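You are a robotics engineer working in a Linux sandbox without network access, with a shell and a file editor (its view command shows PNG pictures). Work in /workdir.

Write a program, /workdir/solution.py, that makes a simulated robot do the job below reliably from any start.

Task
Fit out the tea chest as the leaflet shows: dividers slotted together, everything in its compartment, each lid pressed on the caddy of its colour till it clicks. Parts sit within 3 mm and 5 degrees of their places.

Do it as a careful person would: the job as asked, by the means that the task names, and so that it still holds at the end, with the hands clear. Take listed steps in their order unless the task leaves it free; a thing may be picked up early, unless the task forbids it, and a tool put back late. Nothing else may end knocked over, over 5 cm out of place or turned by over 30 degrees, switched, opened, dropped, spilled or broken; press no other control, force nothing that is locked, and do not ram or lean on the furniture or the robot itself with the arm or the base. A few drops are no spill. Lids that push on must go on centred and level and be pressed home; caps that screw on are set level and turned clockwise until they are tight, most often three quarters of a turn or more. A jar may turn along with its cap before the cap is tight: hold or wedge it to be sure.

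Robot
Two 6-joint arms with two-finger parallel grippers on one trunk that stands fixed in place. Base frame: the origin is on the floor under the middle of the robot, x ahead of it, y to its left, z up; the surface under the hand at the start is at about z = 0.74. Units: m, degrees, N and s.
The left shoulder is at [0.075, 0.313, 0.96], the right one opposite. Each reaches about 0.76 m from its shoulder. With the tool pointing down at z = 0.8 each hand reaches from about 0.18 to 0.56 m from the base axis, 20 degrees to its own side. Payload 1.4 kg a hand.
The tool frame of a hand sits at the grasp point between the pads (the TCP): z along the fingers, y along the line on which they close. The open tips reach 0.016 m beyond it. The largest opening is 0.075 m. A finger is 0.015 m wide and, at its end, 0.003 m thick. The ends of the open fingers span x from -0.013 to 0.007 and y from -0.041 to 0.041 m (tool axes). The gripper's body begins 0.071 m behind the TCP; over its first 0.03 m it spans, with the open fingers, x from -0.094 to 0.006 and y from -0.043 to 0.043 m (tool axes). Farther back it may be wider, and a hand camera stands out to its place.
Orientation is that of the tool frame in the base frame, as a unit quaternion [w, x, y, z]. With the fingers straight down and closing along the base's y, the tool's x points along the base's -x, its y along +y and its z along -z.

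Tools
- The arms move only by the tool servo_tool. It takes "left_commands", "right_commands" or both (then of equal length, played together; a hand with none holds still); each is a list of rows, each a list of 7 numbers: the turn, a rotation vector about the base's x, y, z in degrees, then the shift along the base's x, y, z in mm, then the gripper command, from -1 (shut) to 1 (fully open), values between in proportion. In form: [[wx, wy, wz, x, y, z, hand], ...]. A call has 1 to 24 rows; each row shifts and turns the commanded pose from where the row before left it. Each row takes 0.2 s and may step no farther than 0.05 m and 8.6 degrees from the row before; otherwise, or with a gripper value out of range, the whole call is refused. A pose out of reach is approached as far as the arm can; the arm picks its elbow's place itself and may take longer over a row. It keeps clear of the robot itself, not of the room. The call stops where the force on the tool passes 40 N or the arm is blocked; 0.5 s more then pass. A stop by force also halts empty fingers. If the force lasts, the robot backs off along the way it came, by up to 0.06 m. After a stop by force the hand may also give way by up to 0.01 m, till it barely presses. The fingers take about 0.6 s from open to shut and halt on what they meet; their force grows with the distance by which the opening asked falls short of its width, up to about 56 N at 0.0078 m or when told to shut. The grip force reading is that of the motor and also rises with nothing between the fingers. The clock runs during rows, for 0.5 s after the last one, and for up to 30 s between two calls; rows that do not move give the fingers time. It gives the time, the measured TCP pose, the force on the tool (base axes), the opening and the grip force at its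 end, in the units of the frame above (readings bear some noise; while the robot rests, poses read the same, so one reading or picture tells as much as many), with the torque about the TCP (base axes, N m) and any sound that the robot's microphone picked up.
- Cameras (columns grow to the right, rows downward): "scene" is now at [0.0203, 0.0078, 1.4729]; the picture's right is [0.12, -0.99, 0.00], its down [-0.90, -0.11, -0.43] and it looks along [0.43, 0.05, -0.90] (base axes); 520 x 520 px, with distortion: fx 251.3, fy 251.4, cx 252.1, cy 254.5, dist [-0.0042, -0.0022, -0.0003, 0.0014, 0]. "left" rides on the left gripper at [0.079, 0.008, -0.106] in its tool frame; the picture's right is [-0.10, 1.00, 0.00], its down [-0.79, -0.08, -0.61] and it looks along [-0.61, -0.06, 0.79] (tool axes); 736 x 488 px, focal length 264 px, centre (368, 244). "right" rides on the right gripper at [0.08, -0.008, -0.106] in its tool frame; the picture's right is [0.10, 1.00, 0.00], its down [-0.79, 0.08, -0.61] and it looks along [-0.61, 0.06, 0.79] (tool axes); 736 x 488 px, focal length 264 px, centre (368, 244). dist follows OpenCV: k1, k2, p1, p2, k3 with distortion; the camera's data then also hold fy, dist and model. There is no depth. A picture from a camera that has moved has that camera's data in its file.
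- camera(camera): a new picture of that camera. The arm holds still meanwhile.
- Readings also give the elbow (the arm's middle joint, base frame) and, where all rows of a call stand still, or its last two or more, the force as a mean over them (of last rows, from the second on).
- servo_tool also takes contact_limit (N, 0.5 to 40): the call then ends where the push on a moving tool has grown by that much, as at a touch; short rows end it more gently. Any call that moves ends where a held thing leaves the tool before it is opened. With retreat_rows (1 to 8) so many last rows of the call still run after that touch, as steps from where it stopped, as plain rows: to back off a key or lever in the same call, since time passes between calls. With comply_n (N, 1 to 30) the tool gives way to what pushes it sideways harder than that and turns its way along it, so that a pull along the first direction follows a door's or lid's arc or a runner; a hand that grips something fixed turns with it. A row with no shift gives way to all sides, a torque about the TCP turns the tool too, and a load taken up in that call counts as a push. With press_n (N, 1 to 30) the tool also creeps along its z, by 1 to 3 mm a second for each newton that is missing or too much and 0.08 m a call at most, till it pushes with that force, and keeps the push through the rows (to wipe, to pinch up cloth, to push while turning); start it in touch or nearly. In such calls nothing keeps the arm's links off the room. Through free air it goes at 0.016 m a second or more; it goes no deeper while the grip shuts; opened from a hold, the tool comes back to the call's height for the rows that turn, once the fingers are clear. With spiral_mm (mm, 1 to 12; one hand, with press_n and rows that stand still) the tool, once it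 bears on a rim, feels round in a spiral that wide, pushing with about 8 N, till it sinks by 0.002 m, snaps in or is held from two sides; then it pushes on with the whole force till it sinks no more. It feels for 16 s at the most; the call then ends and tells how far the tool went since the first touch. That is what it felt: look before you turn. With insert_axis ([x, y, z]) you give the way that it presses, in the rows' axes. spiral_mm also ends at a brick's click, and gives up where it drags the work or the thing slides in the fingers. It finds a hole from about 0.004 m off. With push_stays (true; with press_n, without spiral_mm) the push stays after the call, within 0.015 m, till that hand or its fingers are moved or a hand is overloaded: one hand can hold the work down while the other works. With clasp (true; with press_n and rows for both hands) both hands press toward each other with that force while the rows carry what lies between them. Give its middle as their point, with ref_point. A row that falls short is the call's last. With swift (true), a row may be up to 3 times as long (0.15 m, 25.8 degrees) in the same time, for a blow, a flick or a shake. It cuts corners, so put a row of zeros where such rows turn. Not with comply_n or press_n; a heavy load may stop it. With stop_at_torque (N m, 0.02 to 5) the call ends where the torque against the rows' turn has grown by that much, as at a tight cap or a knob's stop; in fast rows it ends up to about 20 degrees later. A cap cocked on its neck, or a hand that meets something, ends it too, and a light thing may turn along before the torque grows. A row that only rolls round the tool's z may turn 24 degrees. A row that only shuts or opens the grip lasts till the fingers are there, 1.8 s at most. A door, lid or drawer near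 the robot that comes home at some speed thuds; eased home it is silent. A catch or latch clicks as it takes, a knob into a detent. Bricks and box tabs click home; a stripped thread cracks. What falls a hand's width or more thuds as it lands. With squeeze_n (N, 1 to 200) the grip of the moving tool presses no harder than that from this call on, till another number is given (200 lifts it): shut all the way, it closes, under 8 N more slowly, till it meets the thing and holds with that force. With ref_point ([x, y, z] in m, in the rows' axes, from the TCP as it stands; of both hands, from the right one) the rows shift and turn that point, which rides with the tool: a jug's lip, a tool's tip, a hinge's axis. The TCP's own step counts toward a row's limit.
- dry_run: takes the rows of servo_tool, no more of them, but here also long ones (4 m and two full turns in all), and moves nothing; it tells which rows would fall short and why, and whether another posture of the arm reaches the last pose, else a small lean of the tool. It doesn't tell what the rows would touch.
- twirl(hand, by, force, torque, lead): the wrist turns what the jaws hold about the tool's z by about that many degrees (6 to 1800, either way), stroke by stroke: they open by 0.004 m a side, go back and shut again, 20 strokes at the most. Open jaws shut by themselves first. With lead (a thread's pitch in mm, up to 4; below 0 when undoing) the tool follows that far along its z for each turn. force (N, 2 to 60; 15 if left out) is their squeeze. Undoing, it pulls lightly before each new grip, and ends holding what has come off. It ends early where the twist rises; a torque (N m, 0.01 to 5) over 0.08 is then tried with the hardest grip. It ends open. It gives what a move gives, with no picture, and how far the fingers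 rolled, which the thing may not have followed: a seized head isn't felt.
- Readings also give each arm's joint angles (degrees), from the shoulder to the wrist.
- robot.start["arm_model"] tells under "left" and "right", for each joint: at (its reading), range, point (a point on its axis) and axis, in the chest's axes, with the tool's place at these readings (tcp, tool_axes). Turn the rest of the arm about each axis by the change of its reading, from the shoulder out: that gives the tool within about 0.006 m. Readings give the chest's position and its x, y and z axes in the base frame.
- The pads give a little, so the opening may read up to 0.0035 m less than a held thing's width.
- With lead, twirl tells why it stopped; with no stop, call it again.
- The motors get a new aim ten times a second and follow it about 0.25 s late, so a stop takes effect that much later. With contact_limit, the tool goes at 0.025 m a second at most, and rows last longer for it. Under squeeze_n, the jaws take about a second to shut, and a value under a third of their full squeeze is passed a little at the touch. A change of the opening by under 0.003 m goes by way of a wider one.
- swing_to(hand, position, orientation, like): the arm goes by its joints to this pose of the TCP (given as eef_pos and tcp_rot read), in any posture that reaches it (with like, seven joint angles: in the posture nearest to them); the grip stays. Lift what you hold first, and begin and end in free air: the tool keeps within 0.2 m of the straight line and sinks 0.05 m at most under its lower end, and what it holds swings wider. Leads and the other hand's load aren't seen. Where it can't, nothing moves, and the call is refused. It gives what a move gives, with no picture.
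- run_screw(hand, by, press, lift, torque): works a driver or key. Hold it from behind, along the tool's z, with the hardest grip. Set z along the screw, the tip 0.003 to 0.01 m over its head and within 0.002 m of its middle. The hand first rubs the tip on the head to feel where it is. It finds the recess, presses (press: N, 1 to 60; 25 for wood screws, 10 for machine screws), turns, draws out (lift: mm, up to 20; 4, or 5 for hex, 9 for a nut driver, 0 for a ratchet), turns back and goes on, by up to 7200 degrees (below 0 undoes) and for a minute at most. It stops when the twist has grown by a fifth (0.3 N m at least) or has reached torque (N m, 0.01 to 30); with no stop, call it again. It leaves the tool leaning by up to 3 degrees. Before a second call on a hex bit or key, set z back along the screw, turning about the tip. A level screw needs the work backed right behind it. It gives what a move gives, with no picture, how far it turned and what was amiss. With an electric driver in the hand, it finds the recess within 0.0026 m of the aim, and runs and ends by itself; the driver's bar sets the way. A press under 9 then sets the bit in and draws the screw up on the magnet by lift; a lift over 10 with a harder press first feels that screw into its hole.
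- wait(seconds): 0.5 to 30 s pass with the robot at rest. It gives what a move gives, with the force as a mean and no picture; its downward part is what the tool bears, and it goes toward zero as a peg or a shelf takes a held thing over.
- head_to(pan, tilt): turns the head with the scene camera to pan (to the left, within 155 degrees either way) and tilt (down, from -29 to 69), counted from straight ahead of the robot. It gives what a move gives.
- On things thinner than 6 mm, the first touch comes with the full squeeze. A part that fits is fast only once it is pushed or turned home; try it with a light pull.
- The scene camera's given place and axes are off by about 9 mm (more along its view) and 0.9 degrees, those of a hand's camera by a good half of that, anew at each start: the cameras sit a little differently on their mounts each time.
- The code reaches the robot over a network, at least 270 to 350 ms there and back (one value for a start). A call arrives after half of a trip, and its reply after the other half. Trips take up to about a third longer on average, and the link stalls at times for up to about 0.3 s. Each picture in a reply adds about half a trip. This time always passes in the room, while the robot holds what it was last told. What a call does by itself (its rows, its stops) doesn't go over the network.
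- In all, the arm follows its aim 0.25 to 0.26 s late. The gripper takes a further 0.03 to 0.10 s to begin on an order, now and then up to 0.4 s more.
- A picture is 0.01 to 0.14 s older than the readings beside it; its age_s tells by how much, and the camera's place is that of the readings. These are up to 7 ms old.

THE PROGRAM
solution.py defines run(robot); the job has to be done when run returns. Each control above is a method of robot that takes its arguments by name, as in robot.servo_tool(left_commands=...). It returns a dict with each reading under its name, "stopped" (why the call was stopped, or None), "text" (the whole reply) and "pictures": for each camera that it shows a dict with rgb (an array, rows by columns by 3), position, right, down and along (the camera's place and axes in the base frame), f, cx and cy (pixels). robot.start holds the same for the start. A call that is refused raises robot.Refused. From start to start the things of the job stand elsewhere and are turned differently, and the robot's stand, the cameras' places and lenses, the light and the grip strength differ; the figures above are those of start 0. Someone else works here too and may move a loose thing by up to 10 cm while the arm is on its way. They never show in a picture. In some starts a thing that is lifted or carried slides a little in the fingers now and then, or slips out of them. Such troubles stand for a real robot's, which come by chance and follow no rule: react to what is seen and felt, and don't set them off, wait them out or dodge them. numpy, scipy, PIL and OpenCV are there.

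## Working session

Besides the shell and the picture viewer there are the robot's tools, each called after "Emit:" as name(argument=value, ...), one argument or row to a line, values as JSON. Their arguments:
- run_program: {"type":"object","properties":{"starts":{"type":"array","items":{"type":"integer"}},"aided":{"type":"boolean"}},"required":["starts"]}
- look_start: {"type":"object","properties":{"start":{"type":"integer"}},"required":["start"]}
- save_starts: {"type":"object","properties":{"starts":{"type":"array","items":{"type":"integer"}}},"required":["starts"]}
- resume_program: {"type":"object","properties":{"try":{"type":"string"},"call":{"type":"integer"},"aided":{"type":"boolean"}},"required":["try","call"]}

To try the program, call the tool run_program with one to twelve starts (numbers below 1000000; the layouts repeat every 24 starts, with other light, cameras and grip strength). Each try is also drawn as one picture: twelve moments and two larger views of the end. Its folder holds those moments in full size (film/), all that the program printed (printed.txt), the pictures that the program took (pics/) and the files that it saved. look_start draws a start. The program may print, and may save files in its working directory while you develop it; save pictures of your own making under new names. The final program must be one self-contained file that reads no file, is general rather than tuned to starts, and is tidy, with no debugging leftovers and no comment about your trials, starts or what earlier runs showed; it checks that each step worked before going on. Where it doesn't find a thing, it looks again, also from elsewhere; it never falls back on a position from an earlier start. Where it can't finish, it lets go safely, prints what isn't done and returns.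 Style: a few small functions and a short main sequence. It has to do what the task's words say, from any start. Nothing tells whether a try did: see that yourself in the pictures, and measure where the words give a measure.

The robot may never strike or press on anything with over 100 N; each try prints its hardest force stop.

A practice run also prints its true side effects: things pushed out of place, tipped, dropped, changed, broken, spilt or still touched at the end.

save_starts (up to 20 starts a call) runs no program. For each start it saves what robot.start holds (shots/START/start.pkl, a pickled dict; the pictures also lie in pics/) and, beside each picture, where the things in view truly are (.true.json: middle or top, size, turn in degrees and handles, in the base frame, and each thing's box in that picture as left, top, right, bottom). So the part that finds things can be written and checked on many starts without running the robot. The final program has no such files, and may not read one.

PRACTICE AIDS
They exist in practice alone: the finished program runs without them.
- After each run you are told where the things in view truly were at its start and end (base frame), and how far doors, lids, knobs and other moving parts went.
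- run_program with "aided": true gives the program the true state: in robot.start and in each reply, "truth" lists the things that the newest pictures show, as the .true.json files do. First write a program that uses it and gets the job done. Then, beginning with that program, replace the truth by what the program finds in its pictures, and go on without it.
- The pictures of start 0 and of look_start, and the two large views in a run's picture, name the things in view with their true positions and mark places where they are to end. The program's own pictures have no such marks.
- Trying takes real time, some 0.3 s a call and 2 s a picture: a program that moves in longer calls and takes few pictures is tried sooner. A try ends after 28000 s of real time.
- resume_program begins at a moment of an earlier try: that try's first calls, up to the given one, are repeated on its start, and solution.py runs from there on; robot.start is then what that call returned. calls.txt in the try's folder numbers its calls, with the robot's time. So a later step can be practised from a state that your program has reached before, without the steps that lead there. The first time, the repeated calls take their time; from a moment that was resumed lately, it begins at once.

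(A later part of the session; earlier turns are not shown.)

```bash
cd /workdir && cat src/i_skills.py src/z_main.py
```

```text
# ---------------------------------------------------------------- taking and placing

def take(bench, arm, plan):
    """Looks at the thing from above and from close by, and grips it."""
    thing = plan.thing
    arm.set_grip(FULL_OPENING)
    arm.travel(arm.raised(plan.taking(arm)[2], CRUISE))
    bench.sight(arm, thing, 8, 4)
    cost, way, grasp = plan.taking(arm)
    LOG('take', thing, arm.name, cost, 'tilt', 180 - lean_of(grasp), 180 - lean_of(way), 'at', untwist(thing.pose))
    if np.isinf(cost):
        raise Setback(f"the {arm.name} hand cannot get at the {thing}")
    thing.pose = grasp @ inv(way)
    arm.tried.append(grasp)
    opening = thing.size[Y] + bench.gap_at(thing.pose)
    tips = apply(grasp, finger_sections(opening)[:, 0].reshape(-1, 3))[:, Z].min()
    above = shift(z=2 * thing.middle()[Z, 3] - thing.bottom(thing.pose) + 9 - tips)
    arm.set_grip(opening)
    if norm(step_between(arm.tool, grasp)[3:]) > 15:
        arm.travel(above @ grasp)
    else:
        arm.slide(above @ grasp)
    bench.sight(arm, thing, 3, 2)
    grasp = thing.pose @ way
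    arm.settle(above @ grasp, bench.gap_at(thing.pose) / 7, 5)
    arm.slide(grasp, 8)
    arm.settle(grasp, 1.5, 3)
    if norm(place_of(grasp) - place_of(arm.tool)) > 6:
        raise Setback(f"the fingers do not get round the {thing}")
    arm.grip_now(0)
    LOG('gripped', thing, arm.opening, step_between(grasp, arm.tool))
    if abs(arm.opening - thing.size[Y] * .95) > 1 + thing.size[Y] * .1:
        arm.grip_now(opening)
        raise thing.lose("was missed")
    thing.stowed, thing.taken_at = False, thing.pose
    arm.load = thing, twist(untwist(inv(arm.tool) @ grasp) * IN_PLANE) @ inv(way)


def let_go(bench, arm, stowed=False):
    """Opens the fingers as far as there is room, and draws the hand up."""
    thing, arm.load = arm.load[0], None
    thing.stowed = stowed
    arm.grip_now(thing.size[Y] + bench.gap_at(thing.pose))
    arm.rise()


def put_down(bench, arm, pose):
    """Puts the load on the table."""
    thing = arm.load[0]
    arm.tried.append(arm.holding(pose))
    arm.travel(arm.holding(shift(z=10) @ pose))
    arm.lean(arm.holding(shift(z=-2.5) @ pose), pace=4)
    let_go(bench, arm)
    thing.pose = shift(*(place_of(thing.pose) - place_of(pose))[:2]) @ pose


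class Placing:
    """An arm bringing its load to its seat in the chest."""

    def __init__(self, bench, arm, slot, pose):
        """Of the turns that the load may have in its place, the seat has that of the pose."""
        self.bench, self.arm, self.slot, slot.part = bench, arm, slot, arm.load[0]
        heading = heading_of(inv(bench.chest.pose @ slot.place) @ pose)
        self.heading = heading if slot.part.round else 90 * round(heading / 90)

    @property
    def thing(self):
        return self.slot.part

    @property
    def seat(self):
        return self.bench.chest.pose @ self.slot.place @ turn(Z, self.heading)

    def at(self, offset):
        """The tool pose at which the load is off its seat by the offset."""
        return self.arm.holding(self.seat @ offset)

    def over(self, height):
        return self.at(shift(z=height))

    def offset(self):
        return inv(self.seat) @ self.thing.pose

    def heights(self):
        """How high both ends of the load's foot are over the seat."""
        return apply(self.offset(), np.outer((-.5, .5), (self.thing.size[X], 0, 0)))[:, Z]

    def approach(self):
        """Carries the load over its seat, and looks at both. Gives the picture."""
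        self.arm.travel(self.arm.raised(self.over(0), CRUISE))
        view = self.bench.measure(self.arm)
        if np.isinf(tool_costs(self.bench, self.arm, self.thing, self.seat, self.over(0)[None], 1)[0]):
            raise Setback(f"the {self.thing} has shifted in the fingers")
        return view

    def watcher(self):
        """Brings the other hand's camera to where it sees the load from the side, and the chest."""
        watcher, holder = self.bench.other(self.arm), hand_solids(self.arm.tool, self.arm.opening)
        points = np.vstack([self.thing.corners(), self.bench.chest.corners()])
        tools = vantages(watcher, self.bench.chest)
        eyes = place_of(tools @ watcher.mount)
        rays = apply(inv(self.thing.middle(self.seat @ shift(z=DEPTH))), eyes)
        merits = 400 * in_sight(watcher, tools, points).mean(1) - norm(rays) + 250 * np.minimum(abs(unit(rays)[:, Y]), .7)
        merits -= 1e3 * (distances(apply(tools, hand_points(FULL_OPENING)[::2]), holder + self.thing.solids()).min(1) < 60)
        merits -= 100 * watcher.staleness(tools)
        for joints in (self.arm.joints, self.arm.joints_for(self.over(0))[0]):
            merits -= 200 * ramp(arm_gap(watcher.side, watcher.joints_for(tools)[0], joints), ARM_GAP + 5, ARM_GAP - 30)
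        best = np.argsort(-merits)[:40]
        watcher.tried.append(tools[max(best, key=lambda k: merits[k] - 400 * hidden(eyes[k], points, holder).mean())])
        watcher.set_grip(FULL_OPENING)
        watcher.travel(watcher.tried[-1])
        return watcher

    def enter(self, watcher):
        """Lines a divider up over its grooves and dips it, aiming a little aside if it is caught."""
        along = 0
        for near, far in ((0, 0), (0, 0), (1.5, -1.5), (-1.5, 1.5), (1.5, 1.5), (-1.5, -1.5)):
            aim = shift(along, (near + far) / 2) @ turn(Z, np.degrees((far - near) / self.thing.size[X]))
            self.arm.slide(self.at(aim @ shift(z=DEPTH + 6)), 8)
            self.bench.measure(self.arm, watcher)
            LOG('hover', untwist(self.offset()), self.heights() - DEPTH)
            self.arm.settle(self.at(aim @ shift(z=DEPTH + 4)), .5)
            LOG('aimed', untwist(inv(aim) @ self.offset()), along, near, far)
            self.arm.lean(self.at(aim @ shift(z=DEPTH - 10)), pace=7)
            self.bench.measure(self.arm, watcher)
            LOG('entered', untwist(self.offset()), self.heights() - DEPTH)
            caught = self.heights() > DEPTH - 3
            if not caught.any():
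                return
            along = np.clip(self.offset()[X, 3], -.5, .5) + caught @ [.8, -.8] if caught.sum() == 1 else -along
        raise Setback(f"the {self.thing} does not find its grooves")

    def slot_in(self):
        """Enters a divider in its grooves, pushes it home, and looks at it once it is let go."""
        bench, arm, watcher = self.bench, self.arm, self.watcher()
        self.enter(watcher)
        for along, aside in ((0, 0), (2, 0), (-2, 0), (0, 2), (0, -2)):
            arm.lean(self.at(shift(along, aside, -3)), pace=3)
            bench.measure(arm, watcher)
            LOG('down', untwist(self.offset()), self.heights())
            if self.heights().max() < 2:
                break
        else:
            raise Setback(f"the {self.thing} does not go down")
        let_go(bench, arm)
        view = bench.look_at_chest(watcher)
        fit = Fit(view, self.thing.edges, self.seat, self.thing.middle(self.seat), (.5, .1, 3, .1, 2, .1),
                  bench.screens(view, self.thing))
        SHOW(view, fit, 'seated')
        self.thing.pose = fit.pose
        LOG('seated', untwist(self.offset()), self.heights(), fit.quality, fit.shown)
        if not fit.found():
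            raise self.thing.lose("is not in its grooves")
        if self.heights().max() > 2.5:
            raise Setback(f"the {self.thing} has not gone home")
        self.thing.pose, self.thing.stowed = self.seat, True

    def lower_in(self):
        """Lowers a caddy, a jar or the carton into its compartment."""
        self.arm.slide(self.over(DEPTH + 7))
        self.bench.measure(self.arm)
        self.arm.settle(self.over(DEPTH + 4))
        self.arm.lean(self.over(DEPTH - 14), pace=4)
        if self.heights().mean() > DEPTH - 5:
            raise Setback(f"the {self.thing} has caught on an edge")

    def press_on(self, view):
        """Sets a lid on its caddy, and presses it till it clicks."""
        bench, arm, caddy = self.bench, self.arm, self.bench.part("caddy", self.thing.colour)

        def on_caddy(height):
            return self.at(shift(*place_of(inv(self.seat) @ caddy.pose)[:2], height))

        bench.check(view, caddy)
        arm.slide(on_caddy(18))
        bench.measure(arm)
        arm.settle(on_caddy(14), .5)
        TRUTH('over', bench, self.thing)
        arm.clicked = False
        with contextlib.suppress(Setback):
            arm.lean(on_caddy(1), pace=2)
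            LOG('on caddy', untwist(self.offset()))
            TRUTH('on', bench, self.thing)
            for force in (6, 12, 17, 22):
                if not arm.clicked:
                    arm.press(force)
                    LOG('pressed', untwist(self.offset()))
        if not (arm.clicked and arm.load):
            raise Setback(f"the {self.thing} has not clicked")
        bench.join(self.slot, arm)

    def set_down(self):
        """Centres the load just over its seat, lets it go, and looks where it has come to rest."""
        bench, arm = self.bench, self.arm
        arm.slide(self.over(4), 8)
        with contextlib.suppress(Setback):
            bench.measure(arm)
            arm.settle(self.over(3), .5)
        LOG('release', arm.load and untwist(self.offset()))
        if not arm.load or self.heights().mean() > 8:
            raise Setback(f"the {self.thing} has not come down to its seat")
        let_go(bench, arm, stowed=True)
        self.thing.pose = self.seat @ shift(*self.offset()[:2, 3])
        if not bench.check(bench.look_at_chest(arm), self.thing):
            bench.review()


# ---------------------------------------------------------------- the job

def choose(bench, slot):
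    """The arm and the plan that fill the slot most easily."""
    parts = [part for part in bench.parts if (part.kind, part.colour) == (slot.kind, slot.colour)]
    parts = [slot.part] if slot.filled() else [part for part in parts if not part.stowed]
    for part in parts:
        if part.pose is None and (part.searches < 2 or all(twin.pose is None for twin in parts)):
            bench.search(part)
    plans = [Plan(bench, part, slot) for part in parts if part.pose is not None]
    options = [(plan.taking(arm)[0], arm, plan) for plan in plans for arm in bench.arms]
    cost, arm, plan = min(options, key=lambda option: option[0])
    LOG('PLAN', slot, arm.name, cost)
    if np.isinf(cost):
        raise plan.thing.lose("is out of reach")
    return arm, plan


def advance(bench, slot):
    """Brings the slot's part one step on: to a stop on the table, into the chest, or to rights."""
    for arm in bench.arms:
        arm.rise()
    if bench.chest_lost:
        bench.search_chest()
    arm, amending = next((arm for arm in bench.arms if arm.load), None), slot.filled()
    arm, plan = (arm, Plan(bench, arm.load[0], slot)) if arm else choose(bench, slot)
    bench.other(arm).park()
    if not arm.load:
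        take(bench, arm, plan)
    pose, final = (plan.thing.pose, True) if amending else plan.destination(arm)
    LOG('destination', final, untwist(pose), 'tilt', 180 - lean_of(arm.holding(pose)), 'margin', arm.joints_for(arm.holding(pose))[1])
    if not final:
        return put_down(bench, arm, pose)
    placing = Placing(bench, arm, slot, pose)
    if amending:
        slot.tolerance += .2
        return placing.set_down()
    view = placing.approach()
    if "divider" in slot.kind:
        return placing.slot_in()
    placing.press_on(view) if slot.kind == "lid" else placing.lower_in()
    placing.set_down()


def attempt(step, *arguments):
    """Takes a step, and tells whether it went through."""
    try:
        step(*arguments)
    except Setback as setback:
        LOG('SETBACK', setback)
        print(f"Setback: {setback}.")
        return False
    return True


def fill(bench, slot, tries):
    """Works on a slot till its part sits well. Tells whether it does."""
    for arm in bench.arms:
        arm.tried = []
    for _ in range(tries):
        if slot.done(bench.chest) or not bench.ready(slot):
            break
        attempt(advance, bench, slot)
    LOG('DONE' if slot.done(bench.chest) else 'FAILED', slot, _, slot.filled() and slot.miss(bench.chest))
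    return slot.done(bench.chest)


def withdraw(bench):
    """Puts back what a hand still holds, and takes the hands away."""
    for arm in sorted(bench.arms, key=lambda arm: arm.load is not None):
        if arm.load:
            put_down(bench, arm, arm.load[0].taken_at)
        arm.rise()
        arm.park()


def persist(step, *arguments):
    return any(attempt(step, *arguments) for _ in range(3))


def fit_out(bench):
    """Fills the slots in the leaflet's order, looks the whole over, and mends what is amiss."""
    for tries in (10, 4, 4):
        for slot in MODE(bench.slots):
            if not fill(bench, slot, tries) and not persist(withdraw, bench):
                return
        persist(bench.review)
        for slot in bench.slots:
            slot.tolerance = max(slot.tolerance, 2.5)
        if all(slot.done(bench.chest) for slot in bench.slots):
            return


def run(robot):
    bench = Bench(robot)
    if persist(bench.get_to_know):
        fit_out(bench)
    persist(withdraw, bench)
    for slot in bench.slots:
        if not slot.done(bench.chest):
            print(f"Not done: the {slot}.")
```

```bash
cd /workdir && cat src/c_vision.py
```

```text
# ---------------------------------------------------------------- vision

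class Thing:
    def __init__(self, kind, colour, pose=None):
        self.kind, self.colour, self.pose = kind, colour, pose
        self.stowed, self.last_seen, self.searches, self.taken_at = False, None, 0, None
        self.size, self.round = np.array(KINDS[kind][1], float), KINDS[kind][2]

    def __str__(self):
        return f"{self.colour} {self.kind}"

    def lose(self, reason):
        """Notes that the thing has to be looked for. Returns the setback that this is."""
        if self.pose is not None:
            self.last_seen, self.searches = place_of(self.middle()), 0
        self.pose, self.stowed = None, False
        return Setback(f"the {self} {reason}")

    def edges(self, eye):
        return KINDS[self.kind][0](eye, self.colour)

    def middle(self, pose=None):
        return (self.pose if pose is None else pose) @ shift(z=self.size[Z] / 2)

    def corners(self, pose=None):
        """The corners of the box around it, and the middles of the box's long edges."""
        return apply(self.pose if pose is None else pose, np.transpose(grid((-.5, 0, .5), (-.5, .5), (0, 1))) * self.size)

    def bottom(self, pose):
        """The height of its lowest point."""
        half, up = self.size / 2, abs(pose[Z, :3])
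        depth = half[Z] * up[Z] + half[X] * norm(up[:2]) if self.round else half @ up
        return self.middle(pose)[Z, 3] - depth

    def solids(self, pose=None):
        """The boxes or cylinders it is made of: middle pose, half size, whether round."""
        middle = self.middle(pose)
        if self.kind != "chest":
            return [(middle, self.size / 2, self.round)]
        walls = [((x, 0, 0), (5.5, 149, 22.5)) for x in (-59.5, 59.5)]
        walls += [((0, y, 0), (65, 5.5, 22.5)) for y in (-143.5, 143.5)]
        return [(middle @ shift(*at), np.array(half), False) for at, half in walls]


def hidden(eye, points, solids):
    """Which points one of the solids hides from the eye; one that holds the eye does not."""
    if not solids:
        return np.zeros(len(points), bool)
    middles, halves, is_round = map(np.array, zip(*solids))
    local = apply(inv(middles), eye[None])[:, 0]
    inward = inv(middles @ turn(Z, is_round * np.degrees(np.arctan2(local[:, Y], local[:, X]))))
    origin = np.moveaxis(apply(inward, points), -1, 0)
    ray = np.moveaxis(apply(inward, eye[None]), -1, 0) - origin + 1e-6
    centre, half = -origin / ray, halves.T[..., None] / abs(ray)
    first, last = (centre - half).max(0), (centre + half).min(0)
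    return ((np.maximum(first, 1.5 / norm(points - eye)) < last) & (last < 1)).any(0)


def ramp(values, low, high):
    return np.clip((values - low) / (high - low), 0, 1)


class View:
    """A picture with its camera's pose; colours are counted relative to the table's white."""

    def __init__(self, picture, pose, white):
        self.pose, self.focal = pose, picture["f"]
        self.centre = np.array([picture["cx"], picture["cy"]]) - .5
        self.rgb, self.white = picture["rgb"], white
        self.covered = np.zeros(self.rgb.shape[:2], np.uint8)
        self.maps, self.sketches = None, {}

    def patch(self, pixels=((0, 0), (9999, 9999)), margin=0):
        """The part of the picture around the pixels. Only a patch keeps maps, which are large."""
        if self.maps is not None:
            return self
        size = np.array(self.covered.shape[::-1])
        left, top = corner = np.clip(np.min(pixels, 0) - margin, 0, size - 8).astype(int)
        right, bottom = np.clip(np.max(pixels, 0) + margin, corner + 8, size).astype(int)
        patch = copy.copy(self)
        patch.rgb, patch.covered = self.rgb[top:bottom, left:right], self.covered[top:bottom, left:right]
        patch.centre, patch.maps = self.centre - corner, {}
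        return patch

    def glimpse(self, name, points):
        """The named map at the points, read from a small blurred copy."""
        if not self.sketches:
            patch = self.patch()
            self.sketches = {key: patch.map(key, 3)[::4, ::4].copy() for key in (*COLOURS, "curls")}
        return self.sample(self.sketches[name], self.project(points) / 4)

    def project(self, points, poses=np.eye(4)):
        """The pixels of the points, which are given in the frame of a pose or of each of many."""
        seen = (inv(self.pose) @ poses).astype(np.float32)
        x, y, z = np.moveaxis(seen[..., :3, :3] @ np.float32(points).T + seen[..., :3, 3:], -2, 0)
        scale = self.focal / np.maximum(z, 1)
        return np.stack([np.clip(along * scale + np.float32(centre), -2000, 3000)
                         for along, centre in zip((x, y), self.centre)], -1)

    def cast(self, pixels, height):
        """Where the rays through the pixels meet a level plane."""
        flat = (np.asarray(pixels) - self.centre) / self.focal
        rays = rotate(self.pose, np.concatenate([flat, np.ones_like(flat[..., :1])], -1))
        run = (height - self.pose[Z, 3]) / np.minimum(rays[..., 2:], -1e-3)
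        return place_of(self.pose) + rays * run

    @staticmethod
    def sample(image, pixels, outside=0.):
        where = pixels.reshape(-1, pixels.shape[-2], 2).astype(np.float32)
        values = cv2.remap(image, where, None, cv2.INTER_LINEAR, borderValue=(outside,) * 4)
        return values.reshape(pixels.shape[:-1] + image.shape[2:])

    def shows(self, pixels):
        return self.sample(self.covered, pixels, 255) == 0

    def cover(self, tool, opening, margin=5):
        """Marks the pixels that the camera's own hand takes up."""
        sections = finger_sections(opening)
        parts = [finger[k:k + 2].reshape(-1, 3) for finger in sections for k in range(len(FINGER) - 1)]
        parts.append(np.transpose(grid((-94, 6), (-44, 44), (-63, -125))))
        mask = np.zeros(self.covered.shape, np.uint8)
        for corners in parts:
            pixels = np.round(self.project(corners, tool)).astype(np.int32)
            cv2.fillConvexPoly(mask, cv2.convexHull(pixels), 255)
        self.covered = cv2.dilate(mask, np.ones((margin, margin), np.uint8))

    def uncovered(self):
        view = copy.copy(self)
        view.covered = np.zeros_like(self.covered)
        return view

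    def map(self, name, blur=0):
        """How much each pixel has the named colour, or else the picture's edges or curls."""
        if (name, blur) not in self.maps:
            if blur:
                result = cv2.GaussianBlur(self.map(name), (0, 0), blur)
            else:
                result = self.colour_map(*COLOURS[name]) if name in COLOURS else getattr(self, name)()
                result[self.covered > 0] *= name == "smooth"
            self.maps[name, blur] = result
        return self.maps[name, blur]

    def smooth(self):
        return cv2.GaussianBlur(self.rgb / np.float32(self.white), (0, 0), .7)

    def edges(self):
        """The direction of each pixel's edge, as the cosine and sine of twice its angle."""
        smooth = np.log(cv2.GaussianBlur(self.map("smooth"), (0, 0), .6) + .06)
        gx, gy = (cv2.Sobel(smooth, -1, *order, scale=1 / 8) for order in ((1, 0), (0, 1)))
        xx, yy, xy = (cv2.transform(a * b, np.ones((1, 3))) for a, b in ((gx, gx), (gy, gy), (gx, gy)))
        return np.dstack([xx - yy, 2 * xy]) / (xx + yy + 6e-4)[..., None]

    def curls(self):
        """Where white things have edges that run in many directions."""
        busy = cv2.GaussianBlur(norm(self.map("edges")), (0, 0), 6) - norm(self.map("edges", 6))
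        return 3 * busy * self.map("white", 6) ** 2

    def colour_map(self, hue, spread, saturation, brightness):
        if "hue" not in self.maps:
            red, green, blue = cv2.split(np.log(self.map("smooth") + .04))
            strength, angle = cv2.cartToPolar(red - (green + blue) / 2, (green - blue) * .866)
            self.maps["hue"] = np.degrees(angle), strength, np.exp(cv2.max(red, cv2.max(green, blue))) - .04
        angle, strength, value = self.maps["hue"]
        off = np.abs(angle - hue % 360)
        result = ramp(np.minimum(off, 360 - off), 2 * spread, spread)
        for measure, (low, high) in ((strength, saturation), (value, brightness)):
            result *= ramp(measure, low - .2 * abs(low), low + .2 * abs(low)) * ramp(measure, 1.2 * high, .8 * high)
        return result


class Outline:
    """The edge samples of a shape at a pose, without those that solids hide from the camera."""

    def __init__(self, view, edges_of, pose, solids=()):
        eye = apply(inv(pose), place_of(view.pose))
        points, along, outward, colours = np.split(np.vstack(edges_of(eye)), [3, 6, 9], 1)
        across = unit(np.cross(along, points - eye))
        across *= np.where(np.sum(across * outward, 1) < 0, -1, 1)[:, None]
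        keep = ~hidden(place_of(view.pose), apply(pose, points), solids)
        keep &= norm(np.cross(along, unit(points - eye))) > .25
        self.total, self.points, self.colours = len(points), points[keep], colours[keep, 0]
        self.across = (across * norm(points - eye)[:, None] / view.focal)[keep]

    def thin(self, count):
        step = len(self.points) // count + 1
        self.points, self.colours, self.across = self.points[::step], self.colours[::step], self.across[::step]
        self.total /= step

    def groups(self):
        return [(name, self.colours == k) for k, name in enumerate(COLOURS) if k in self.colours]

    def rough_score(self, view, poses, blur):
        """How well the blurred picture bears out each of many poses."""
        inner, outer = (view.project(self.points + side * blur * self.across, poses)
                        for side in (-1, 1))
        nx, ny = np.moveaxis(outer - inner, -1, 0)
        edge = view.sample(view.map("edges", blur * .6), (inner + outer) / 2)
        score = ((edge[..., 0] * (nx * nx - ny * ny) + edge[..., 1] * 2 * nx * ny) / (nx * nx + ny * ny + 1e-6)).sum(-1)
        for colour, group in self.groups():
            image = view.map(colour, blur * .6)
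            contrast = view.sample(image, inner[:, group]) - view.sample(image, outer[:, group])
            score += contrast.sum(-1) * (.3 if colour in ("white", "grey", "dark") else 1.5)
        return score / self.total

    def match(self, view, pose, reach):
        """Looks across each sample for an edge. Gives its normal, offset, weight and colour."""
        pixels = view.project(self.points, pose)
        normals = unit(view.project(self.points + self.across, pose) - pixels)
        offsets = np.arange(-reach - 1, reach + 1.1, .5)
        track = pixels[:, None] + normals[:, None] * offsets[:, None]
        aside = normals[:, None, ::-1] * [-1.2, 1.2]
        strips = np.array([view.sample(view.map("smooth"), track + k * aside) for k in (-1, 0, 1)])
        profile = strips.mean(0)
        slope = norm(profile[:, 2:] - profile[:, :-2])
        slant = norm(strips[2] - strips[0])[:, 2:-2] / 2.4
        left, here, right = slope[:, :-2], slope[:, 1:-1], slope[:, 2:]
        strength = here / (profile[:, 2:-2].mean(-1) + .15)
        merit = (here >= left) * (here > right) * (here > 2 * slant) * ramp(strength, .012, .03)
        merit *= strength / (strength + .1) * np.exp(-.5 * (offsets[2:-2] / reach) ** 2)
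        tint = np.full(len(pixels), np.nan)
        for colour, group in self.groups():
            inner, outer = (view.sample(view.map(colour), track[group, 2:-2] + k * normals[group, None])
                            for k in (-2, 2))
            merit[group] *= .6 / reach + np.clip(inner - outer, 0, 1)
            tint[group] = inner[:, inner.shape[1] // 2]
        at = np.arange(len(pixels)), merit.argmax(1)
        bulge = np.maximum(2 * here[at] - left[at] - right[at], 1e-6)
        offset = offsets[2:-2][at[1]] + .25 * (right[at] - left[at]) / bulge
        clear = view.shows(track)
        middle = len(offsets) // 2
        shown = clear[:, middle - 4:middle + 5].all(1)
        weight = shown * clear[at[0], at[1] + 2] * (merit[at] > 0) * np.maximum(ramp(strength[at], 0, .08), .3)
        if reach > 4:
            weight *= np.where(np.isnan(tint), .1, ramp(merit[at], 0, .3))
        return pixels, normals, np.where(weight > 0, offset, 0), weight, shown, tint


class Fit:
    """Fits a shape's edges to a picture.

    The shape may shift and turn about the pivot by about the given spread: six numbers, or
    the spread that an earlier fit has left.
    The result has the pose, the share of the samples that show, the share of these that
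    lie on an edge (support) and have their colour (tint), and the remaining spread.
    """

    def __init__(self, view, edges_of, start, pivot, spread, solids=()):
        self.edges_of, self.solids = edges_of, solids
        self.pivot, self.lever = pivot, inv(pivot) @ start
        self.prior = np.diag(spread) if np.ndim(spread) == 1 else spread
        self.pose, self.offset, self.spread = start, np.zeros(6), self.prior
        self.shown = self.support = self.tint = self.quality = 0.
        outline = Outline(view, edges_of, start, solids)
        if len(outline.points) < 8:
            return
        pixels = view.project(outline.points, start)
        swing = view.project(outline.points, self.pose_at(self.prior)) - pixels
        swing = np.median(norm(swing), 1).max()
        self.view = view.patch(pixels, 25 + 2.5 * swing)
        self.search(outline, swing)
        for reach in (20, 14, 8, 4, 3, 2, 2):
            if reach <= max(4, min(1.5 * swing, np.linalg.eigvalsh(np.cov(pixels.T))[0] ** .5 / 2)):
                self.refine(reach)

    def pose_at(self, offsets):
        return self.pivot @ twist(offsets) @ self.lever

    def found(self):
        """Whether the shape shows where it was expected to be."""
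        return self.shown > .1 and self.support > np.interp(self.tint, (.05, .2, .6), (.7, .48, .4))

    def search(self, outline, swing):
        outline.thin(70)
        random, best = np.random.default_rng(0), np.zeros((1, 6))
        for count, width in ((800, 1.2), (350, .3), (200, .12)):
            offsets = best[np.arange(count) % len(best)] + random.normal(size=(count, 6)) @ self.prior * width
            offsets = np.vstack([best, offsets])
            blur = 6 if swing * width > 18 else 3 if swing * width > 5 else 1.5
            score = outline.rough_score(self.view, self.pose_at(offsets), blur)
            best = offsets[np.argsort(.004 * norm(offsets @ inv(self.prior)) ** 2 - score)[:10]]
        self.offset, self.pose = best[0], self.pose_at(best[0])

    def refine(self, reach):
        outline = Outline(self.view, self.edges_of, self.pose, self.solids)
        if len(outline.points) < 8:
            return
        pixels, normals, found, weight, shown, tint = outline.match(self.view, self.pose, reach)
        stiffness = inv(self.prior.T @ self.prior)
        for _ in range(4):
            poses = self.pose_at(self.offset + .1 * np.eye(7, 6))
            moved = np.sum((self.view.project(outline.points, poses) - pixels) * normals, -1)
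            miss, slopes = found - moved[6], (moved[:6] - moved[6]) / .1
            trust = weight / (1 + (miss / (reach * .2)) ** 2) / (reach * .3) ** 2
            information = (slopes * trust) @ slopes.T + stiffness
            pull = slopes @ (trust * miss) - stiffness @ self.offset
            self.offset = self.offset + np.linalg.solve(information, pull)
        self.pose = self.pose_at(self.offset)
        self.spread = np.linalg.cholesky(inv(information) + np.diag([.1] * 3 + [.01] * 3)).T
        self.shown = shown.sum() / outline.total
        self.support = np.sum((weight > 0) & (abs(miss) < .8)) / max(shown.sum(), 12)
        tint = tint[shown & ~np.isnan(tint)]
        self.tint = tint.sum() / max(len(tint), 4)
        self.quality = self.support * (.3 + .7 * ramp(self.tint, .1, .6))
        self.debug = (pixels - self.view.centre, normals, found, weight, shown, miss)
```

```bash
cd /workdir && cat src/e_survey.py src/f_detect.py
```

```text
# ---------------------------------------------------------------- getting to know the place

def find_chest(robot):
    """The chest, roughly, as the scene camera sees it."""
    picture = robot.camera(camera="scene")["pictures"]["scene"]
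    view = View(picture, camera_pose(picture), white_of(picture["rgb"])).patch()
    chest = Thing("chest", "brown")
    fits = [Fit(view, chest.edges, start, start, (60, 60, 8, 1, 1, 5))
            for start in shift(*grid((430, 570), (-150, 0, 150)), TABLE)]
    best = max(fits, key=lambda fit: fit.quality)
    LOG('scene chest', untwist(best.pose), best.quality)
    if best.quality < .4:
        raise Setback("the chest is not to be seen")
    chest.pose = shift(*best.pose[:2, 3], TABLE) @ turn(Z, heading_of(best.pose))
    return chest


def vantages(arm, chest, lowest=CRUISE + 10):
    """Many tool poses that the arm reaches, well above the table and short of the leaflet."""
    bearing, out, height, aim, tilt, roll = RANDOM.uniform(
        (-75, 200, lowest + 15, -100, -20, -15), (40, 600, 1030, 100, 50, 15), (6000, 6)).T
    tools = (shift(*shoulder(arm.side)[:2], height) @ turn(Z, arm.side * bearing) @ shift(x=out)
             @ pointing(aim, tilt) @ turn(X, roll))
    tools = tools[arm.joints_for(tools)[1] > 6]
    points = apply(tools, hand_points(FULL_OPENING)[::3])
    middle = place_of(chest.pose)
    return tools[(points[..., Z].min(1) > lowest) & (points[..., X].min(1) > 150)
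                 & (points[..., X].max(1) < middle[X] + 130)
                 & (abs(points[..., Y] - middle[Y]).max(1) < 530)
                 & ((points[..., Y] * arm.side).min(1) > -150)]


def in_sight(arm, tools, points, margin=15):
    """For each tool pose, which points the open hand's camera would show."""
    picture = arm.robot.start["pictures"][arm.name]
    view = View(picture, np.eye(4), 1.)
    view.cover(inv(arm.mount), FULL_OPENING, 2 * margin)
    view.covered[:margin] = view.covered[:, :margin] = view.covered[:, -margin:] = 255
    return view.shows(view.project(points, inv(tools @ arm.mount)))


def find_fingers(arm, view):
    """Sets the camera's place on the hand by the look of the fingers."""
    start = view.pose @ inv(arm.given_mount)
    fit = Fit(view.uncovered(), lambda eye: finger_edges(arm.opening), start, view.pose, (5, 5, 6, .4, .4, .4))
    LOG('fingers', arm.name, fit.offset, fit.support)
    return fit.support, inv(fit.pose) @ view.pose


def adjust(arms, chest, sightings):
    """Finds the arms' errors and the chest's pose that best explain where it was seen."""
    size = len(ERROR_SPREAD)
    first = np.array([*chest.pose[:2, 3], heading_of(chest.pose)])

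    def unpack(values):
        x, y, heading = first + values[-3:]
        return values[:-3].reshape(-1, size), shift(x, y, TABLE) @ turn(Z, heading)

    def misses(values):
        errors, pose = unpack(values)
        result = [(errors / ERROR_SPREAD).ravel(), values[-3:] / [30, 30, 5]]
        for arm, error in zip(arms, errors):
            if sightings[arm]:
                joints, seen = map(np.array, zip(*sightings[arm]))
                miss = untwist(inv(arm.tool_at(joints, error)) @ pose @ inv(arm.mount @ seen))
                miss = miss / [1.5, 1.5, 1.5, .3, .3, .3]
                result.append((miss / (1 + (miss / 3) ** 2) ** .25).ravel())
        return np.concatenate(result)

    solution = least_squares(misses, np.concatenate([arm.error for arm in arms] + [np.zeros(3)]))
    errors, chest.pose = unpack(solution.x)
    for arm, error in zip(arms, errors):
        arm.error = error
    return np.sqrt(np.mean(solution.fun[2 * size + 3:] ** 2))


def calibrate(arms, chest):
    """Shows each hand's camera the chest from several postures. Returns the pictures."""
    sightings, views = {arm: [] for arm in arms}, []
    corners = np.transpose(grid((-65, 0, 65), (-149, -75, 0, 75, 149), (0, 45)))
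    for arm in arms:
        visited, mounts = [], []
        while len(sightings[arm]) < 6 and len(visited) < 10:
            tools = vantages(arm, chest, CRUISE + (10 if len(sightings[arm]) > 1 else 40))
            shown = in_sight(arm, tools, apply(chest.pose, corners), 25).mean(1)
            distance = norm(place_of(tools @ arm.mount) - place_of(chest.pose))
            joints = arm.joints_for(tools)[0]
            novelty = np.min([norm((joints - other) * [2, 2, 2, 1.5, 1, .5])
                              for other in visited or [joints]], 0)
            choice = np.argmax(np.minimum(novelty, 110) + 500 * shown - np.maximum(distance, 300) * .8)
            visited.append(joints[choice])
            arm.travel(tools[choice])
            view = arm.look()
            mounts.append(find_fingers(arm, view))
            arm.mount = max(mounts, key=lambda mount: mount[0])[1]
            view.pose = arm.tool @ arm.mount
            view.cover(arm.tool, arm.opening)
            turns = 4.5 if len(sightings[arm]) < 2 else 2
            fit = Fit(view, chest.edges, chest.pose, view.pose, (12, 12, 12, turns, turns, turns))
            fit = Fit(view, chest.edges, fit.pose, fit.pose, (6, 6, 10, 3, 3, 3))
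            views.append(view)
            if fit.quality > .7 and fit.shown > .6:
                sightings[arm].append((arm.joints, inv(view.pose) @ fit.pose))
                misfit = adjust(arms, chest, sightings)
                LOG('calib', arm.name, shown[choice], distance[choice], fit.quality, fit.shown, 'misfit', misfit)
        LOG('error', arm.name, arm.error, place_of(arm.mount) - place_of(arm.given_mount), untwist(chest.pose))
        if len(sightings[arm]) < 4:
            raise Setback(f"the {arm.name} camera does not make out the chest")
        arm.park()
    for view in views:
        view.pose = view.arm.tool_at(view.joints) @ view.arm.mount
    return views


def survey(arms, chest, spots, views=()):
    """Takes pictures until each of the spots has been seen twice from near by."""
    def coverage(arm, tools):
        rays = place_of(tools @ arm.mount)[:, None] - spots
        steepness = unit(rays)[..., Z]
        return (in_sight(arm, tools, spots) * ramp(norm(rays), 520, 340)
                * ramp(steepness, .4, .65) * ramp(steepness, 1.02, .94))

    views = list(views)
    wanted = np.full(len(spots), 1.7)
    for view in views:
        wanted -= coverage(view.arm, view.arm.tool_at(view.joints[None]))[0]
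    for arm in arms:
        own = (spots[:, Y] - chest.pose[Y, 3] / 2) * arm.side > 0
        if not own.any():
            continue
        tools = vantages(arm, chest)
        offered = coverage(arm, tools) * own
        for _ in range(6):
            gain = np.minimum(offered, np.maximum(wanted, 0)).sum(1) - norm(arm.joints_for(tools)[0] - arm.joints) * 2e-4 * own.sum()
            choice = np.argmax(gain)
            LOG('survey', arm.name, gain[choice], np.maximum(wanted, 0)[own].sum())
            if gain[choice] < .015 * own.sum():
                break
            arm.travel(tools[choice])
            views.append(arm.look())
            wanted -= coverage(arm, tools[choice:choice + 1])[0]
            offered[norm(place_of(tools) - place_of(tools[choice])) < 50] = 0
        arm.park()
    return views


def table_spots(chest):
    x, y = grid(np.arange(-215, 300, 35), np.arange(-525, 526, 35))
    spots = np.stack([x, y, np.full(len(x), 30)], 1)
    return spots[(x < 200) | (abs(y) > 190)] + place_of(chest.pose)


# ---------------------------------------------------------------- finding things

def solids_of(things, but=()):
    return [solid for thing in things if thing.pose is not None and thing not in but
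            for solid in thing.solids()]


def distances(points, solids):
    """About how far each point is from the nearest of the solids; below zero inside."""
    columns = np.ascontiguousarray(points.reshape(-1, 3).T)
    nearest = np.full(columns.shape[1], 1e3)
    for middle, half, is_round in solids:
        x, y, z = abs(middle[:3, :3].T @ (columns - middle[:3, 3:]))
        aside = np.sqrt(x * x + y * y) - half[X] if is_round else np.maximum(x - half[X], y - half[Y])
        nearest = np.minimum(nearest, np.maximum(aside, z - half[Z]))
    return nearest.reshape(points.shape[:-1])


def clearness(view, points):
    """How good a look the view has at each point."""
    rays = place_of(view.pose) - points
    return (view.shows(view.project(points)) * ramp(norm(rays), 750, 200) ** 2
            * ramp(unit(rays)[..., Z], .2, .6))


def likely_spots(views, thing, floors):
    """The spots over the floors where the views agree best on the thing's colour."""
    spots = floors + [0, 0, thing.size[Z] * .6]
    votes, weights = 0, .15
    for view in views:
        weight, points = clearness(view, spots), spots
        if thing.kind == "caddy":
            points = spots + unit((place_of(view.pose) - spots) * [1, 1, 0]) * thing.size[X] / 2
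        vote = view.glimpse("curls" if thing.colour == "white" else thing.colour, points)
        if thing.kind == "caddy":
            vote *= .4 + 2 * view.glimpse("dark", spots + [0, 0, thing.size[Z] * .35])
        votes, weights = votes + weight * vote, weights + weight
    votes, best = votes / weights, []
    while votes.max() > .04 and len(best) < 60:
        best.append(spots[np.argmax(votes)])
        votes[norm((spots - best[-1]) * [1, 1, 2]) < 30] = 0
    return best


def rests(thing, toppled):
    """The attitudes in which a thing may rest, each with the height of its middle."""
    width, depth, height = thing.size
    if not toppled:
        headings = [0] if thing.round else np.arange(0, 90 if width == depth else 180, 30)
        return [(turn(Z, heading), height / 2) for heading in headings]
    lying = [(turn(Z, heading) @ turn(X, 90), depth / 2) for heading in np.arange(0, 360, 30)]
    return lying + [(turn(X, 180), height / 2)] * (thing.kind == "lid")


def in_rack(thing, pose):
    """An upright divider stands in a rack on a mat; pictures tell little of its height."""
    return "divider" in thing.kind and lean_of(pose) < 10


def fit_thing(view, thing, pose, slack, lean, solids, heading=None, height=4):
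    """Fits a thing that may have shifted by the slack and leant by the angle from the pose."""
    heading = heading or lean
    if in_rack(thing, pose):
        pose, lean, height = shift(*pose[:2, 3], TABLE + MAT) @ turn(Z, heading_of(pose)), .2, .5
    pivot = shift(*place_of(thing.middle(pose))) @ turn(Z, heading_of(pose))
    return Fit(view, thing.edges, pose, pivot, (*np.broadcast_to(slack, 2), height, lean, lean, heading), solids)


def refit(view, thing, pose, slack, solids, height=4):
    """Fits a thing anew. It counts as upright unless a lean fits clearly better."""
    leaning = fit_thing(view, thing, pose, slack, 1.5 if "divider" in thing.kind else 4, solids, height=height)
    if lean_of(pose) > 45 or "divider" in thing.kind:
        return leaning
    top = place_of(pose @ shift(z=thing.size[Z] * .75))
    level = shift(*top) @ turn(Z, heading_of(pose)) @ shift(z=-thing.size[Z] * .75)
    upright = fit_thing(view, thing, level, slack, .4, solids, 4, height)
    return max(upright, leaning, key=lambda fit: fit.quality + .06 * (fit is upright))


def best_views(views, points, solids, count=3):
    merits = [np.mean(clearness(view, points) * ~hidden(place_of(view.pose), points, solids)) for view in views]
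    return [views[k] for k in np.argsort(merits)[::-1][:count] if merits[k] > .04]


def overlaps(thing, pose, solids):
    return distances(place_of(thing.middle(pose)), solids) < min(thing.size) / 2 * (thing.kind != "lid")


def examine(views, thing, spot, toppled, solids):
    """The pose near a spot that fits the thing best, and how well the clearest views agree."""
    slack = (14 + max(thing.size[X] - 50, 0) / 3, 14)
    starts = [shift(*spot) @ shift(z=height - thing.size[Z] * .6) @ attitude @ shift(z=-thing.size[Z] / 2)
              for attitude, height in rests(thing, toppled)]
    best = None, 0
    for view in best_views(views, spot + CIRCLE[::5] * max(thing.size) * .6, solids, 2):
        patch = view.patch(view.project(spot + CIRCLE * (max(thing.size) + 25)), 30)
        fits = [fit_thing(patch, thing, start, slack, 6, solids, 12) for start in starts]
        fits = [fit for fit in fits if not overlaps(thing, fit.pose, solids)]
        for fit in sorted(fits, key=lambda fit: -fit.quality * fit.shown ** .3)[:2]:
            if fit.quality < .3:
                continue
            checks = [refit(other, thing, fit.pose, (slack[X] - 11, 3), solids, 3)
                      for other in best_views(views, thing.corners(fit.pose), solids)]
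            quality = np.average([check.quality for check in checks] + [0],
                                 weights=[check.shown for check in checks] + [.15])
            if quality > best[1]:
                best = max(checks, key=lambda check: check.quality * check.shown).pose, quality
        if best[1] > .65:
            break
    return best


def detect(views, things, wanted, floors):
    """Looks in the views for the wanted things, surest first; those it finds get their poses."""
    spots, results = {}, {}
    for least, toppled in itertools.product((.66, .54, .42), (False, True)):
        for thing in wanted:
            if thing.pose is not None or toppled and thing.size[Z] < 50 and thing.last_seen is None:
                continue
            solids = solids_of(things)
            if str(thing) not in spots:
                spots[str(thing)] = likely_spots(views, thing, floors)
            free = [spot for spot in spots[str(thing)] if distances(spot, solids) > thing.size[Z] / 5]
            best = None, least - .15 * (thing.kind == "long divider")
            for spot in free[:2 if least > .6 and toppled else 7]:
                key = str(thing), toppled, *spot
                if key not in results or results[key][1] and overlaps(thing, results[key][0], solids):
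                    results[key] = examine(views, thing, spot, toppled, solids)
                    LOG('examine', thing, toppled, spot, results[key][1], '' if results[key][0] is None else untwist(thing.middle(results[key][0])))
                if results[key][1] > best[1] and not overlaps(thing, results[key][0], solids):
                    best = results[key]
                if best[1] > .66:
                    break
            thing.pose = best[0]


def table_floor(bounds):
    """Points on the table where a thing may lie, on a mat or not."""
    low, high = np.minimum(bounds[:, :2] + [[15, 35], [-35, -35]], 860)
    return np.transpose(grid(np.linspace(low[X], high[X], 115), np.linspace(low[Y], high[Y], 210), [TABLE + MAT / 2]))


def chest_floors(chest):
    """Points on the chest and on the parts in it, where a dropped thing may come to lie."""
    return apply(chest.pose, np.transpose(grid(np.arange(-60, 61, 5), np.arange(-145, 146, 5), (46, 65))))


def table_bounds(views, chest):
    """The lowest and the highest corner of the room over the table, found by its pale top."""
    bounds = np.array([place_of(chest.pose)] * 2) + [[0, 0, 0], [0, 0, 1000]]
    for end, axis in itertools.product((0, 1), (X, Y)):
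        out, aside = grid(np.arange(170, 800, 4), np.arange(-150, 151, 50) * (3 - 2 * axis))
        points = place_of(chest.pose) + np.outer(out * (2 * end - 1), np.eye(3)[axis]) + np.outer(aside, np.eye(3)[1 - axis])
        weights = np.array([clearness(view, points) for view in views])
        pale = np.sum(weights * [view.glimpse("white", points) for view in views], 0)
        excess = (2 * pale - weights.sum(0) - .01) / (weights.sum(0) + .01)
        bounds[end, axis] += (2 * end - 1) * (170 + 4 * np.argmax(np.cumsum(excess.reshape(-1, 7).sum(1))))
    return bounds
```

```bash
cd /workdir && cat zdev.py mk.sh mock2.py ed.py lg.sh
```

```text
import pickle, time, traceback
_out = open('out.txt', 'w'); _clock = [0, 0, 0]; _last = [None, None]
np.set_printoptions(precision=2, suppress=True, linewidth=200)
def LOG(*a):
    print('[%d p%d t%d]' % tuple(_clock), *['%.2f' % x if isinstance(x, float) else x for x in a], file=_out, flush=True)
class Recorder:
    def __init__(s, robot):
        s._r = robot; s.start = robot.start; s.Refused = robot.Refused; s.f = open('log.pkl', 'wb'); s.put('start', {}, robot.start)
    def put(s, name, kw, r):
        r = dict(r)
        if r.get('pictures'): r['pictures'] = {c: {k: v for k, v in p.items() if k != 'rgb' or name == 'start'} for c, p in r['pictures'].items()}
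        pickle.dump((name, kw, r), s.f); s.f.flush()
    def __getattr__(s, name):
        def call(**kw):
            r = getattr(s._r, name)(**kw); _last[0] = r; _clock[0] += 1; _clock[1] += name == 'camera'; _clock[2] = r.get('clock', _clock[2]); s.put(name, kw, r)
            if name != 'camera':
                extra = [l for l in r['text'].split('\n') if not l.startswith(('clock', 'left_', 'right_', 'chest ', 'head ', 'left joints', 'right joints', 'stops so far'))]
                if extra: LOG('TEXT', *extra)
            return r
        return call
_run = run
def run(robot):
    t, c = time.time(), time.process_time(); _last[1] = robot.start
    try: _run(Recorder(robot))
    except Exception: LOG(traceback.format_exc()); print(traceback.format_exc()[-300:])
    LOG('real', time.time() - t, 'cpu', time.process_time() - c)
_shown = [None, 0]
def SHOW(view, fit, text):
    if _shown[0] is not view: _shown[:] = [view, 0, view.rgb[:, :, ::-1].copy()]
    im = _shown[2]; _shown[1] += 1
    if hasattr(fit, 'debug'):
        px, n, fo, w, sh, miss = fit.debug
        for u, ww, s, m in zip(px + view.centre, w, sh, miss):
            if s: cv2.circle(im, tuple(np.round(u * 8).astype(int).tolist()), 5, (0, 255, 0) if ww > 0 and abs(m) < .8 else (255, 0, 255), -1, cv2.LINE_AA, 3)
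    cv2.putText(im, 'p%d %s q%.2f' % (_clock[1], text, fit.quality), (3, 15 * _shown[1]), 0, .5, (0, 255, 255))
    cv2.imwrite('f%03d.jpg' % _clock[1], im)

def TRUTH(tag, bench, thing):
    rel = untwist(inv(bench.chest.pose) @ thing.pose)
    T = [t for t in (_last[0].get('truth') or []) if t['name'].startswith({'amber': 'honey', 'white': 'creamer', 'wood': 'long'}.get(thing.colour, thing.colour)) or t['name'] == 'long divider']
    LOG('TRUTH', tag, thing, rel, [(t['name'], t['centre'], t['yaw'], t['tilt']) for t in T])
def MODE(slots):
    return slots
_withdraw = withdraw
def withdraw(bench):
    _withdraw(bench)
    for s in bench.slots:
        if s.filled(): LOG('FINAL', s, untwist(inv(bench.chest.pose @ s.place) @ s.part.pose))
# usage: sh mk.sh [main file]
cat src/[a-y]_*.py ${1:-src/z_main.py} zdev.py > solution.py; python3 -m py_compile solution.py
from mock import *
import dev
exec(open('src/z_main.py').read(),dev.__dict__)
L=pickle.load(open('layouts.pkl','rb')); start=readlog('010_start0')[0][2]
def layout(k):
    T={(t['name'],tuple(np.round(t['centre'],2))):t for t in L[k]}
    for f in glob.glob(f'shots/{k}/pics/*.true.json'):
        j=json.load(open(f)); j=j if isinstance(j,list) else [v for v in j.values() if isinstance(v,list) and v and isinstance(v[0],dict)][0]
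        for t in j:
            if not any(n==t['name'] and norm(np.array(c)-t['centre'])<.02 for n,c in T): T[t['name'],tuple(np.round(t['centre'],2))]=t
    out=[]
    for t in T.values():
        th=thing_of(t)
        if not th: continue
        if th.kind=='lid': th.pose=shift(*th.pose[:2,3],t['foot_top_z'][0]*1000+(4 if t['tilt'] else 0))
        if t['tilt']>60: th.pose=th.middle()@turn(X,90)@shift(z=-th.size[2]/2)
        out.append(th)
    return out
def go(k):
    R=Mock(start); dev.Fit=FakeFit; dev.FRICTION[:]=0; dev.SOFTNESS[:]=0; b=dev.Bench(R); b.parts=layout(k)
    ld=b.part('long divider','wood'); b.chest=Thing('chest','brown',shift(ld.pose[0,3]+25.5,ld.pose[1,3]-213,740)); c=place_of(b.chest.pose)
    b.bounds=c+np.array([[-232,-600,0],[485,600,1000]])
    for a in b.arms: a.white=np.ones(3)
    ev=[]; cur=[None]
    R.width=lambda n:cur[0].size[1]-1
    def take(bench,arm,plan):
        cur[0]=plan.thing; _take(bench,arm,plan); ev.append('%s%d(%d%s)'%(arm.name[0],180-lean_of(arm.tool),arm.joints_for(arm.tool)[1],'@%d'%inv(arm.load[1])[0,3] if 'long' in plan.thing.kind else ''))
    def let_go(bench,arm,stowed=False):
        ev.append('>%d(%d) '%(180-lean_of(arm.tool),arm.joints_for(arm.tool)[1])); _let(bench,arm,stowed)
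    _take,_let,_press=dev.take,dev.let_go,dev.Arm.press; dev.take,dev.let_go=take,let_go
    dev.Arm.press=lambda s,f:setattr(s,'clicked',True)
    def search(th): raise KeyError
    b.search=search; t=time.process_time(); out=[]
    for a in b.arms: a.park()
    b.ready=lambda s:s.kind!='lid' or any(p.stowed and (p.kind,p.colour)==('caddy',s.colour) for p in b.parts)
    for s in b.slots[:int(os.environ.get('N',20))]:
        ev.clear()
        try: ok=dev.fill(b,s,10)
        except (KeyError,ValueError): ok=None
        if ok is None and not any((p.kind,p.colour)==(s.kind,s.colour) and not p.stowed for p in b.parts): continue
        out.append(('' if ok else '**')+s.colour[:2]+s.kind[:2]+':'+''.join(ev).strip().replace(' ',','))
    print(k,c[:2].round(),' '.join(out),'calls',R.calls,'pics',R.pics,'rows',R.rows,'cpu %d'%(time.process_time()-t),flush=True)
    dev.take,dev.let_go,dev.Arm.press=_take,_let,_press
VERB[0]=int(os.environ.get('V',0))
for k in sys.argv[1:]: go(int(k))
def sub(f,*pairs):
    s=open(f).read()
    for a,b in zip(pairs[::2],pairs[1::2]):
        if isinstance(a,tuple):
            i=s.index(a[0]); j=s.index(a[1],i) if a[1] else len(s); s=s[:i]+b+s[j:]
        else:
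            assert s.count(a)==1,(f,a,s.count(a)); s=s.replace(a,b)
    open(f,'w').write(s)
# lg.sh run from-call to-call
awk -v a=$2 -v b=$3 '{n=substr($1,2)+0} n>=a&&n<=b' runs/$1/out.txt | grep -v -e examine -e fingers -e ' survey ' -e nudge | sed -E "s/  +/ /g; s/\[ /[/g" | cut -c1-${W:-210}
```

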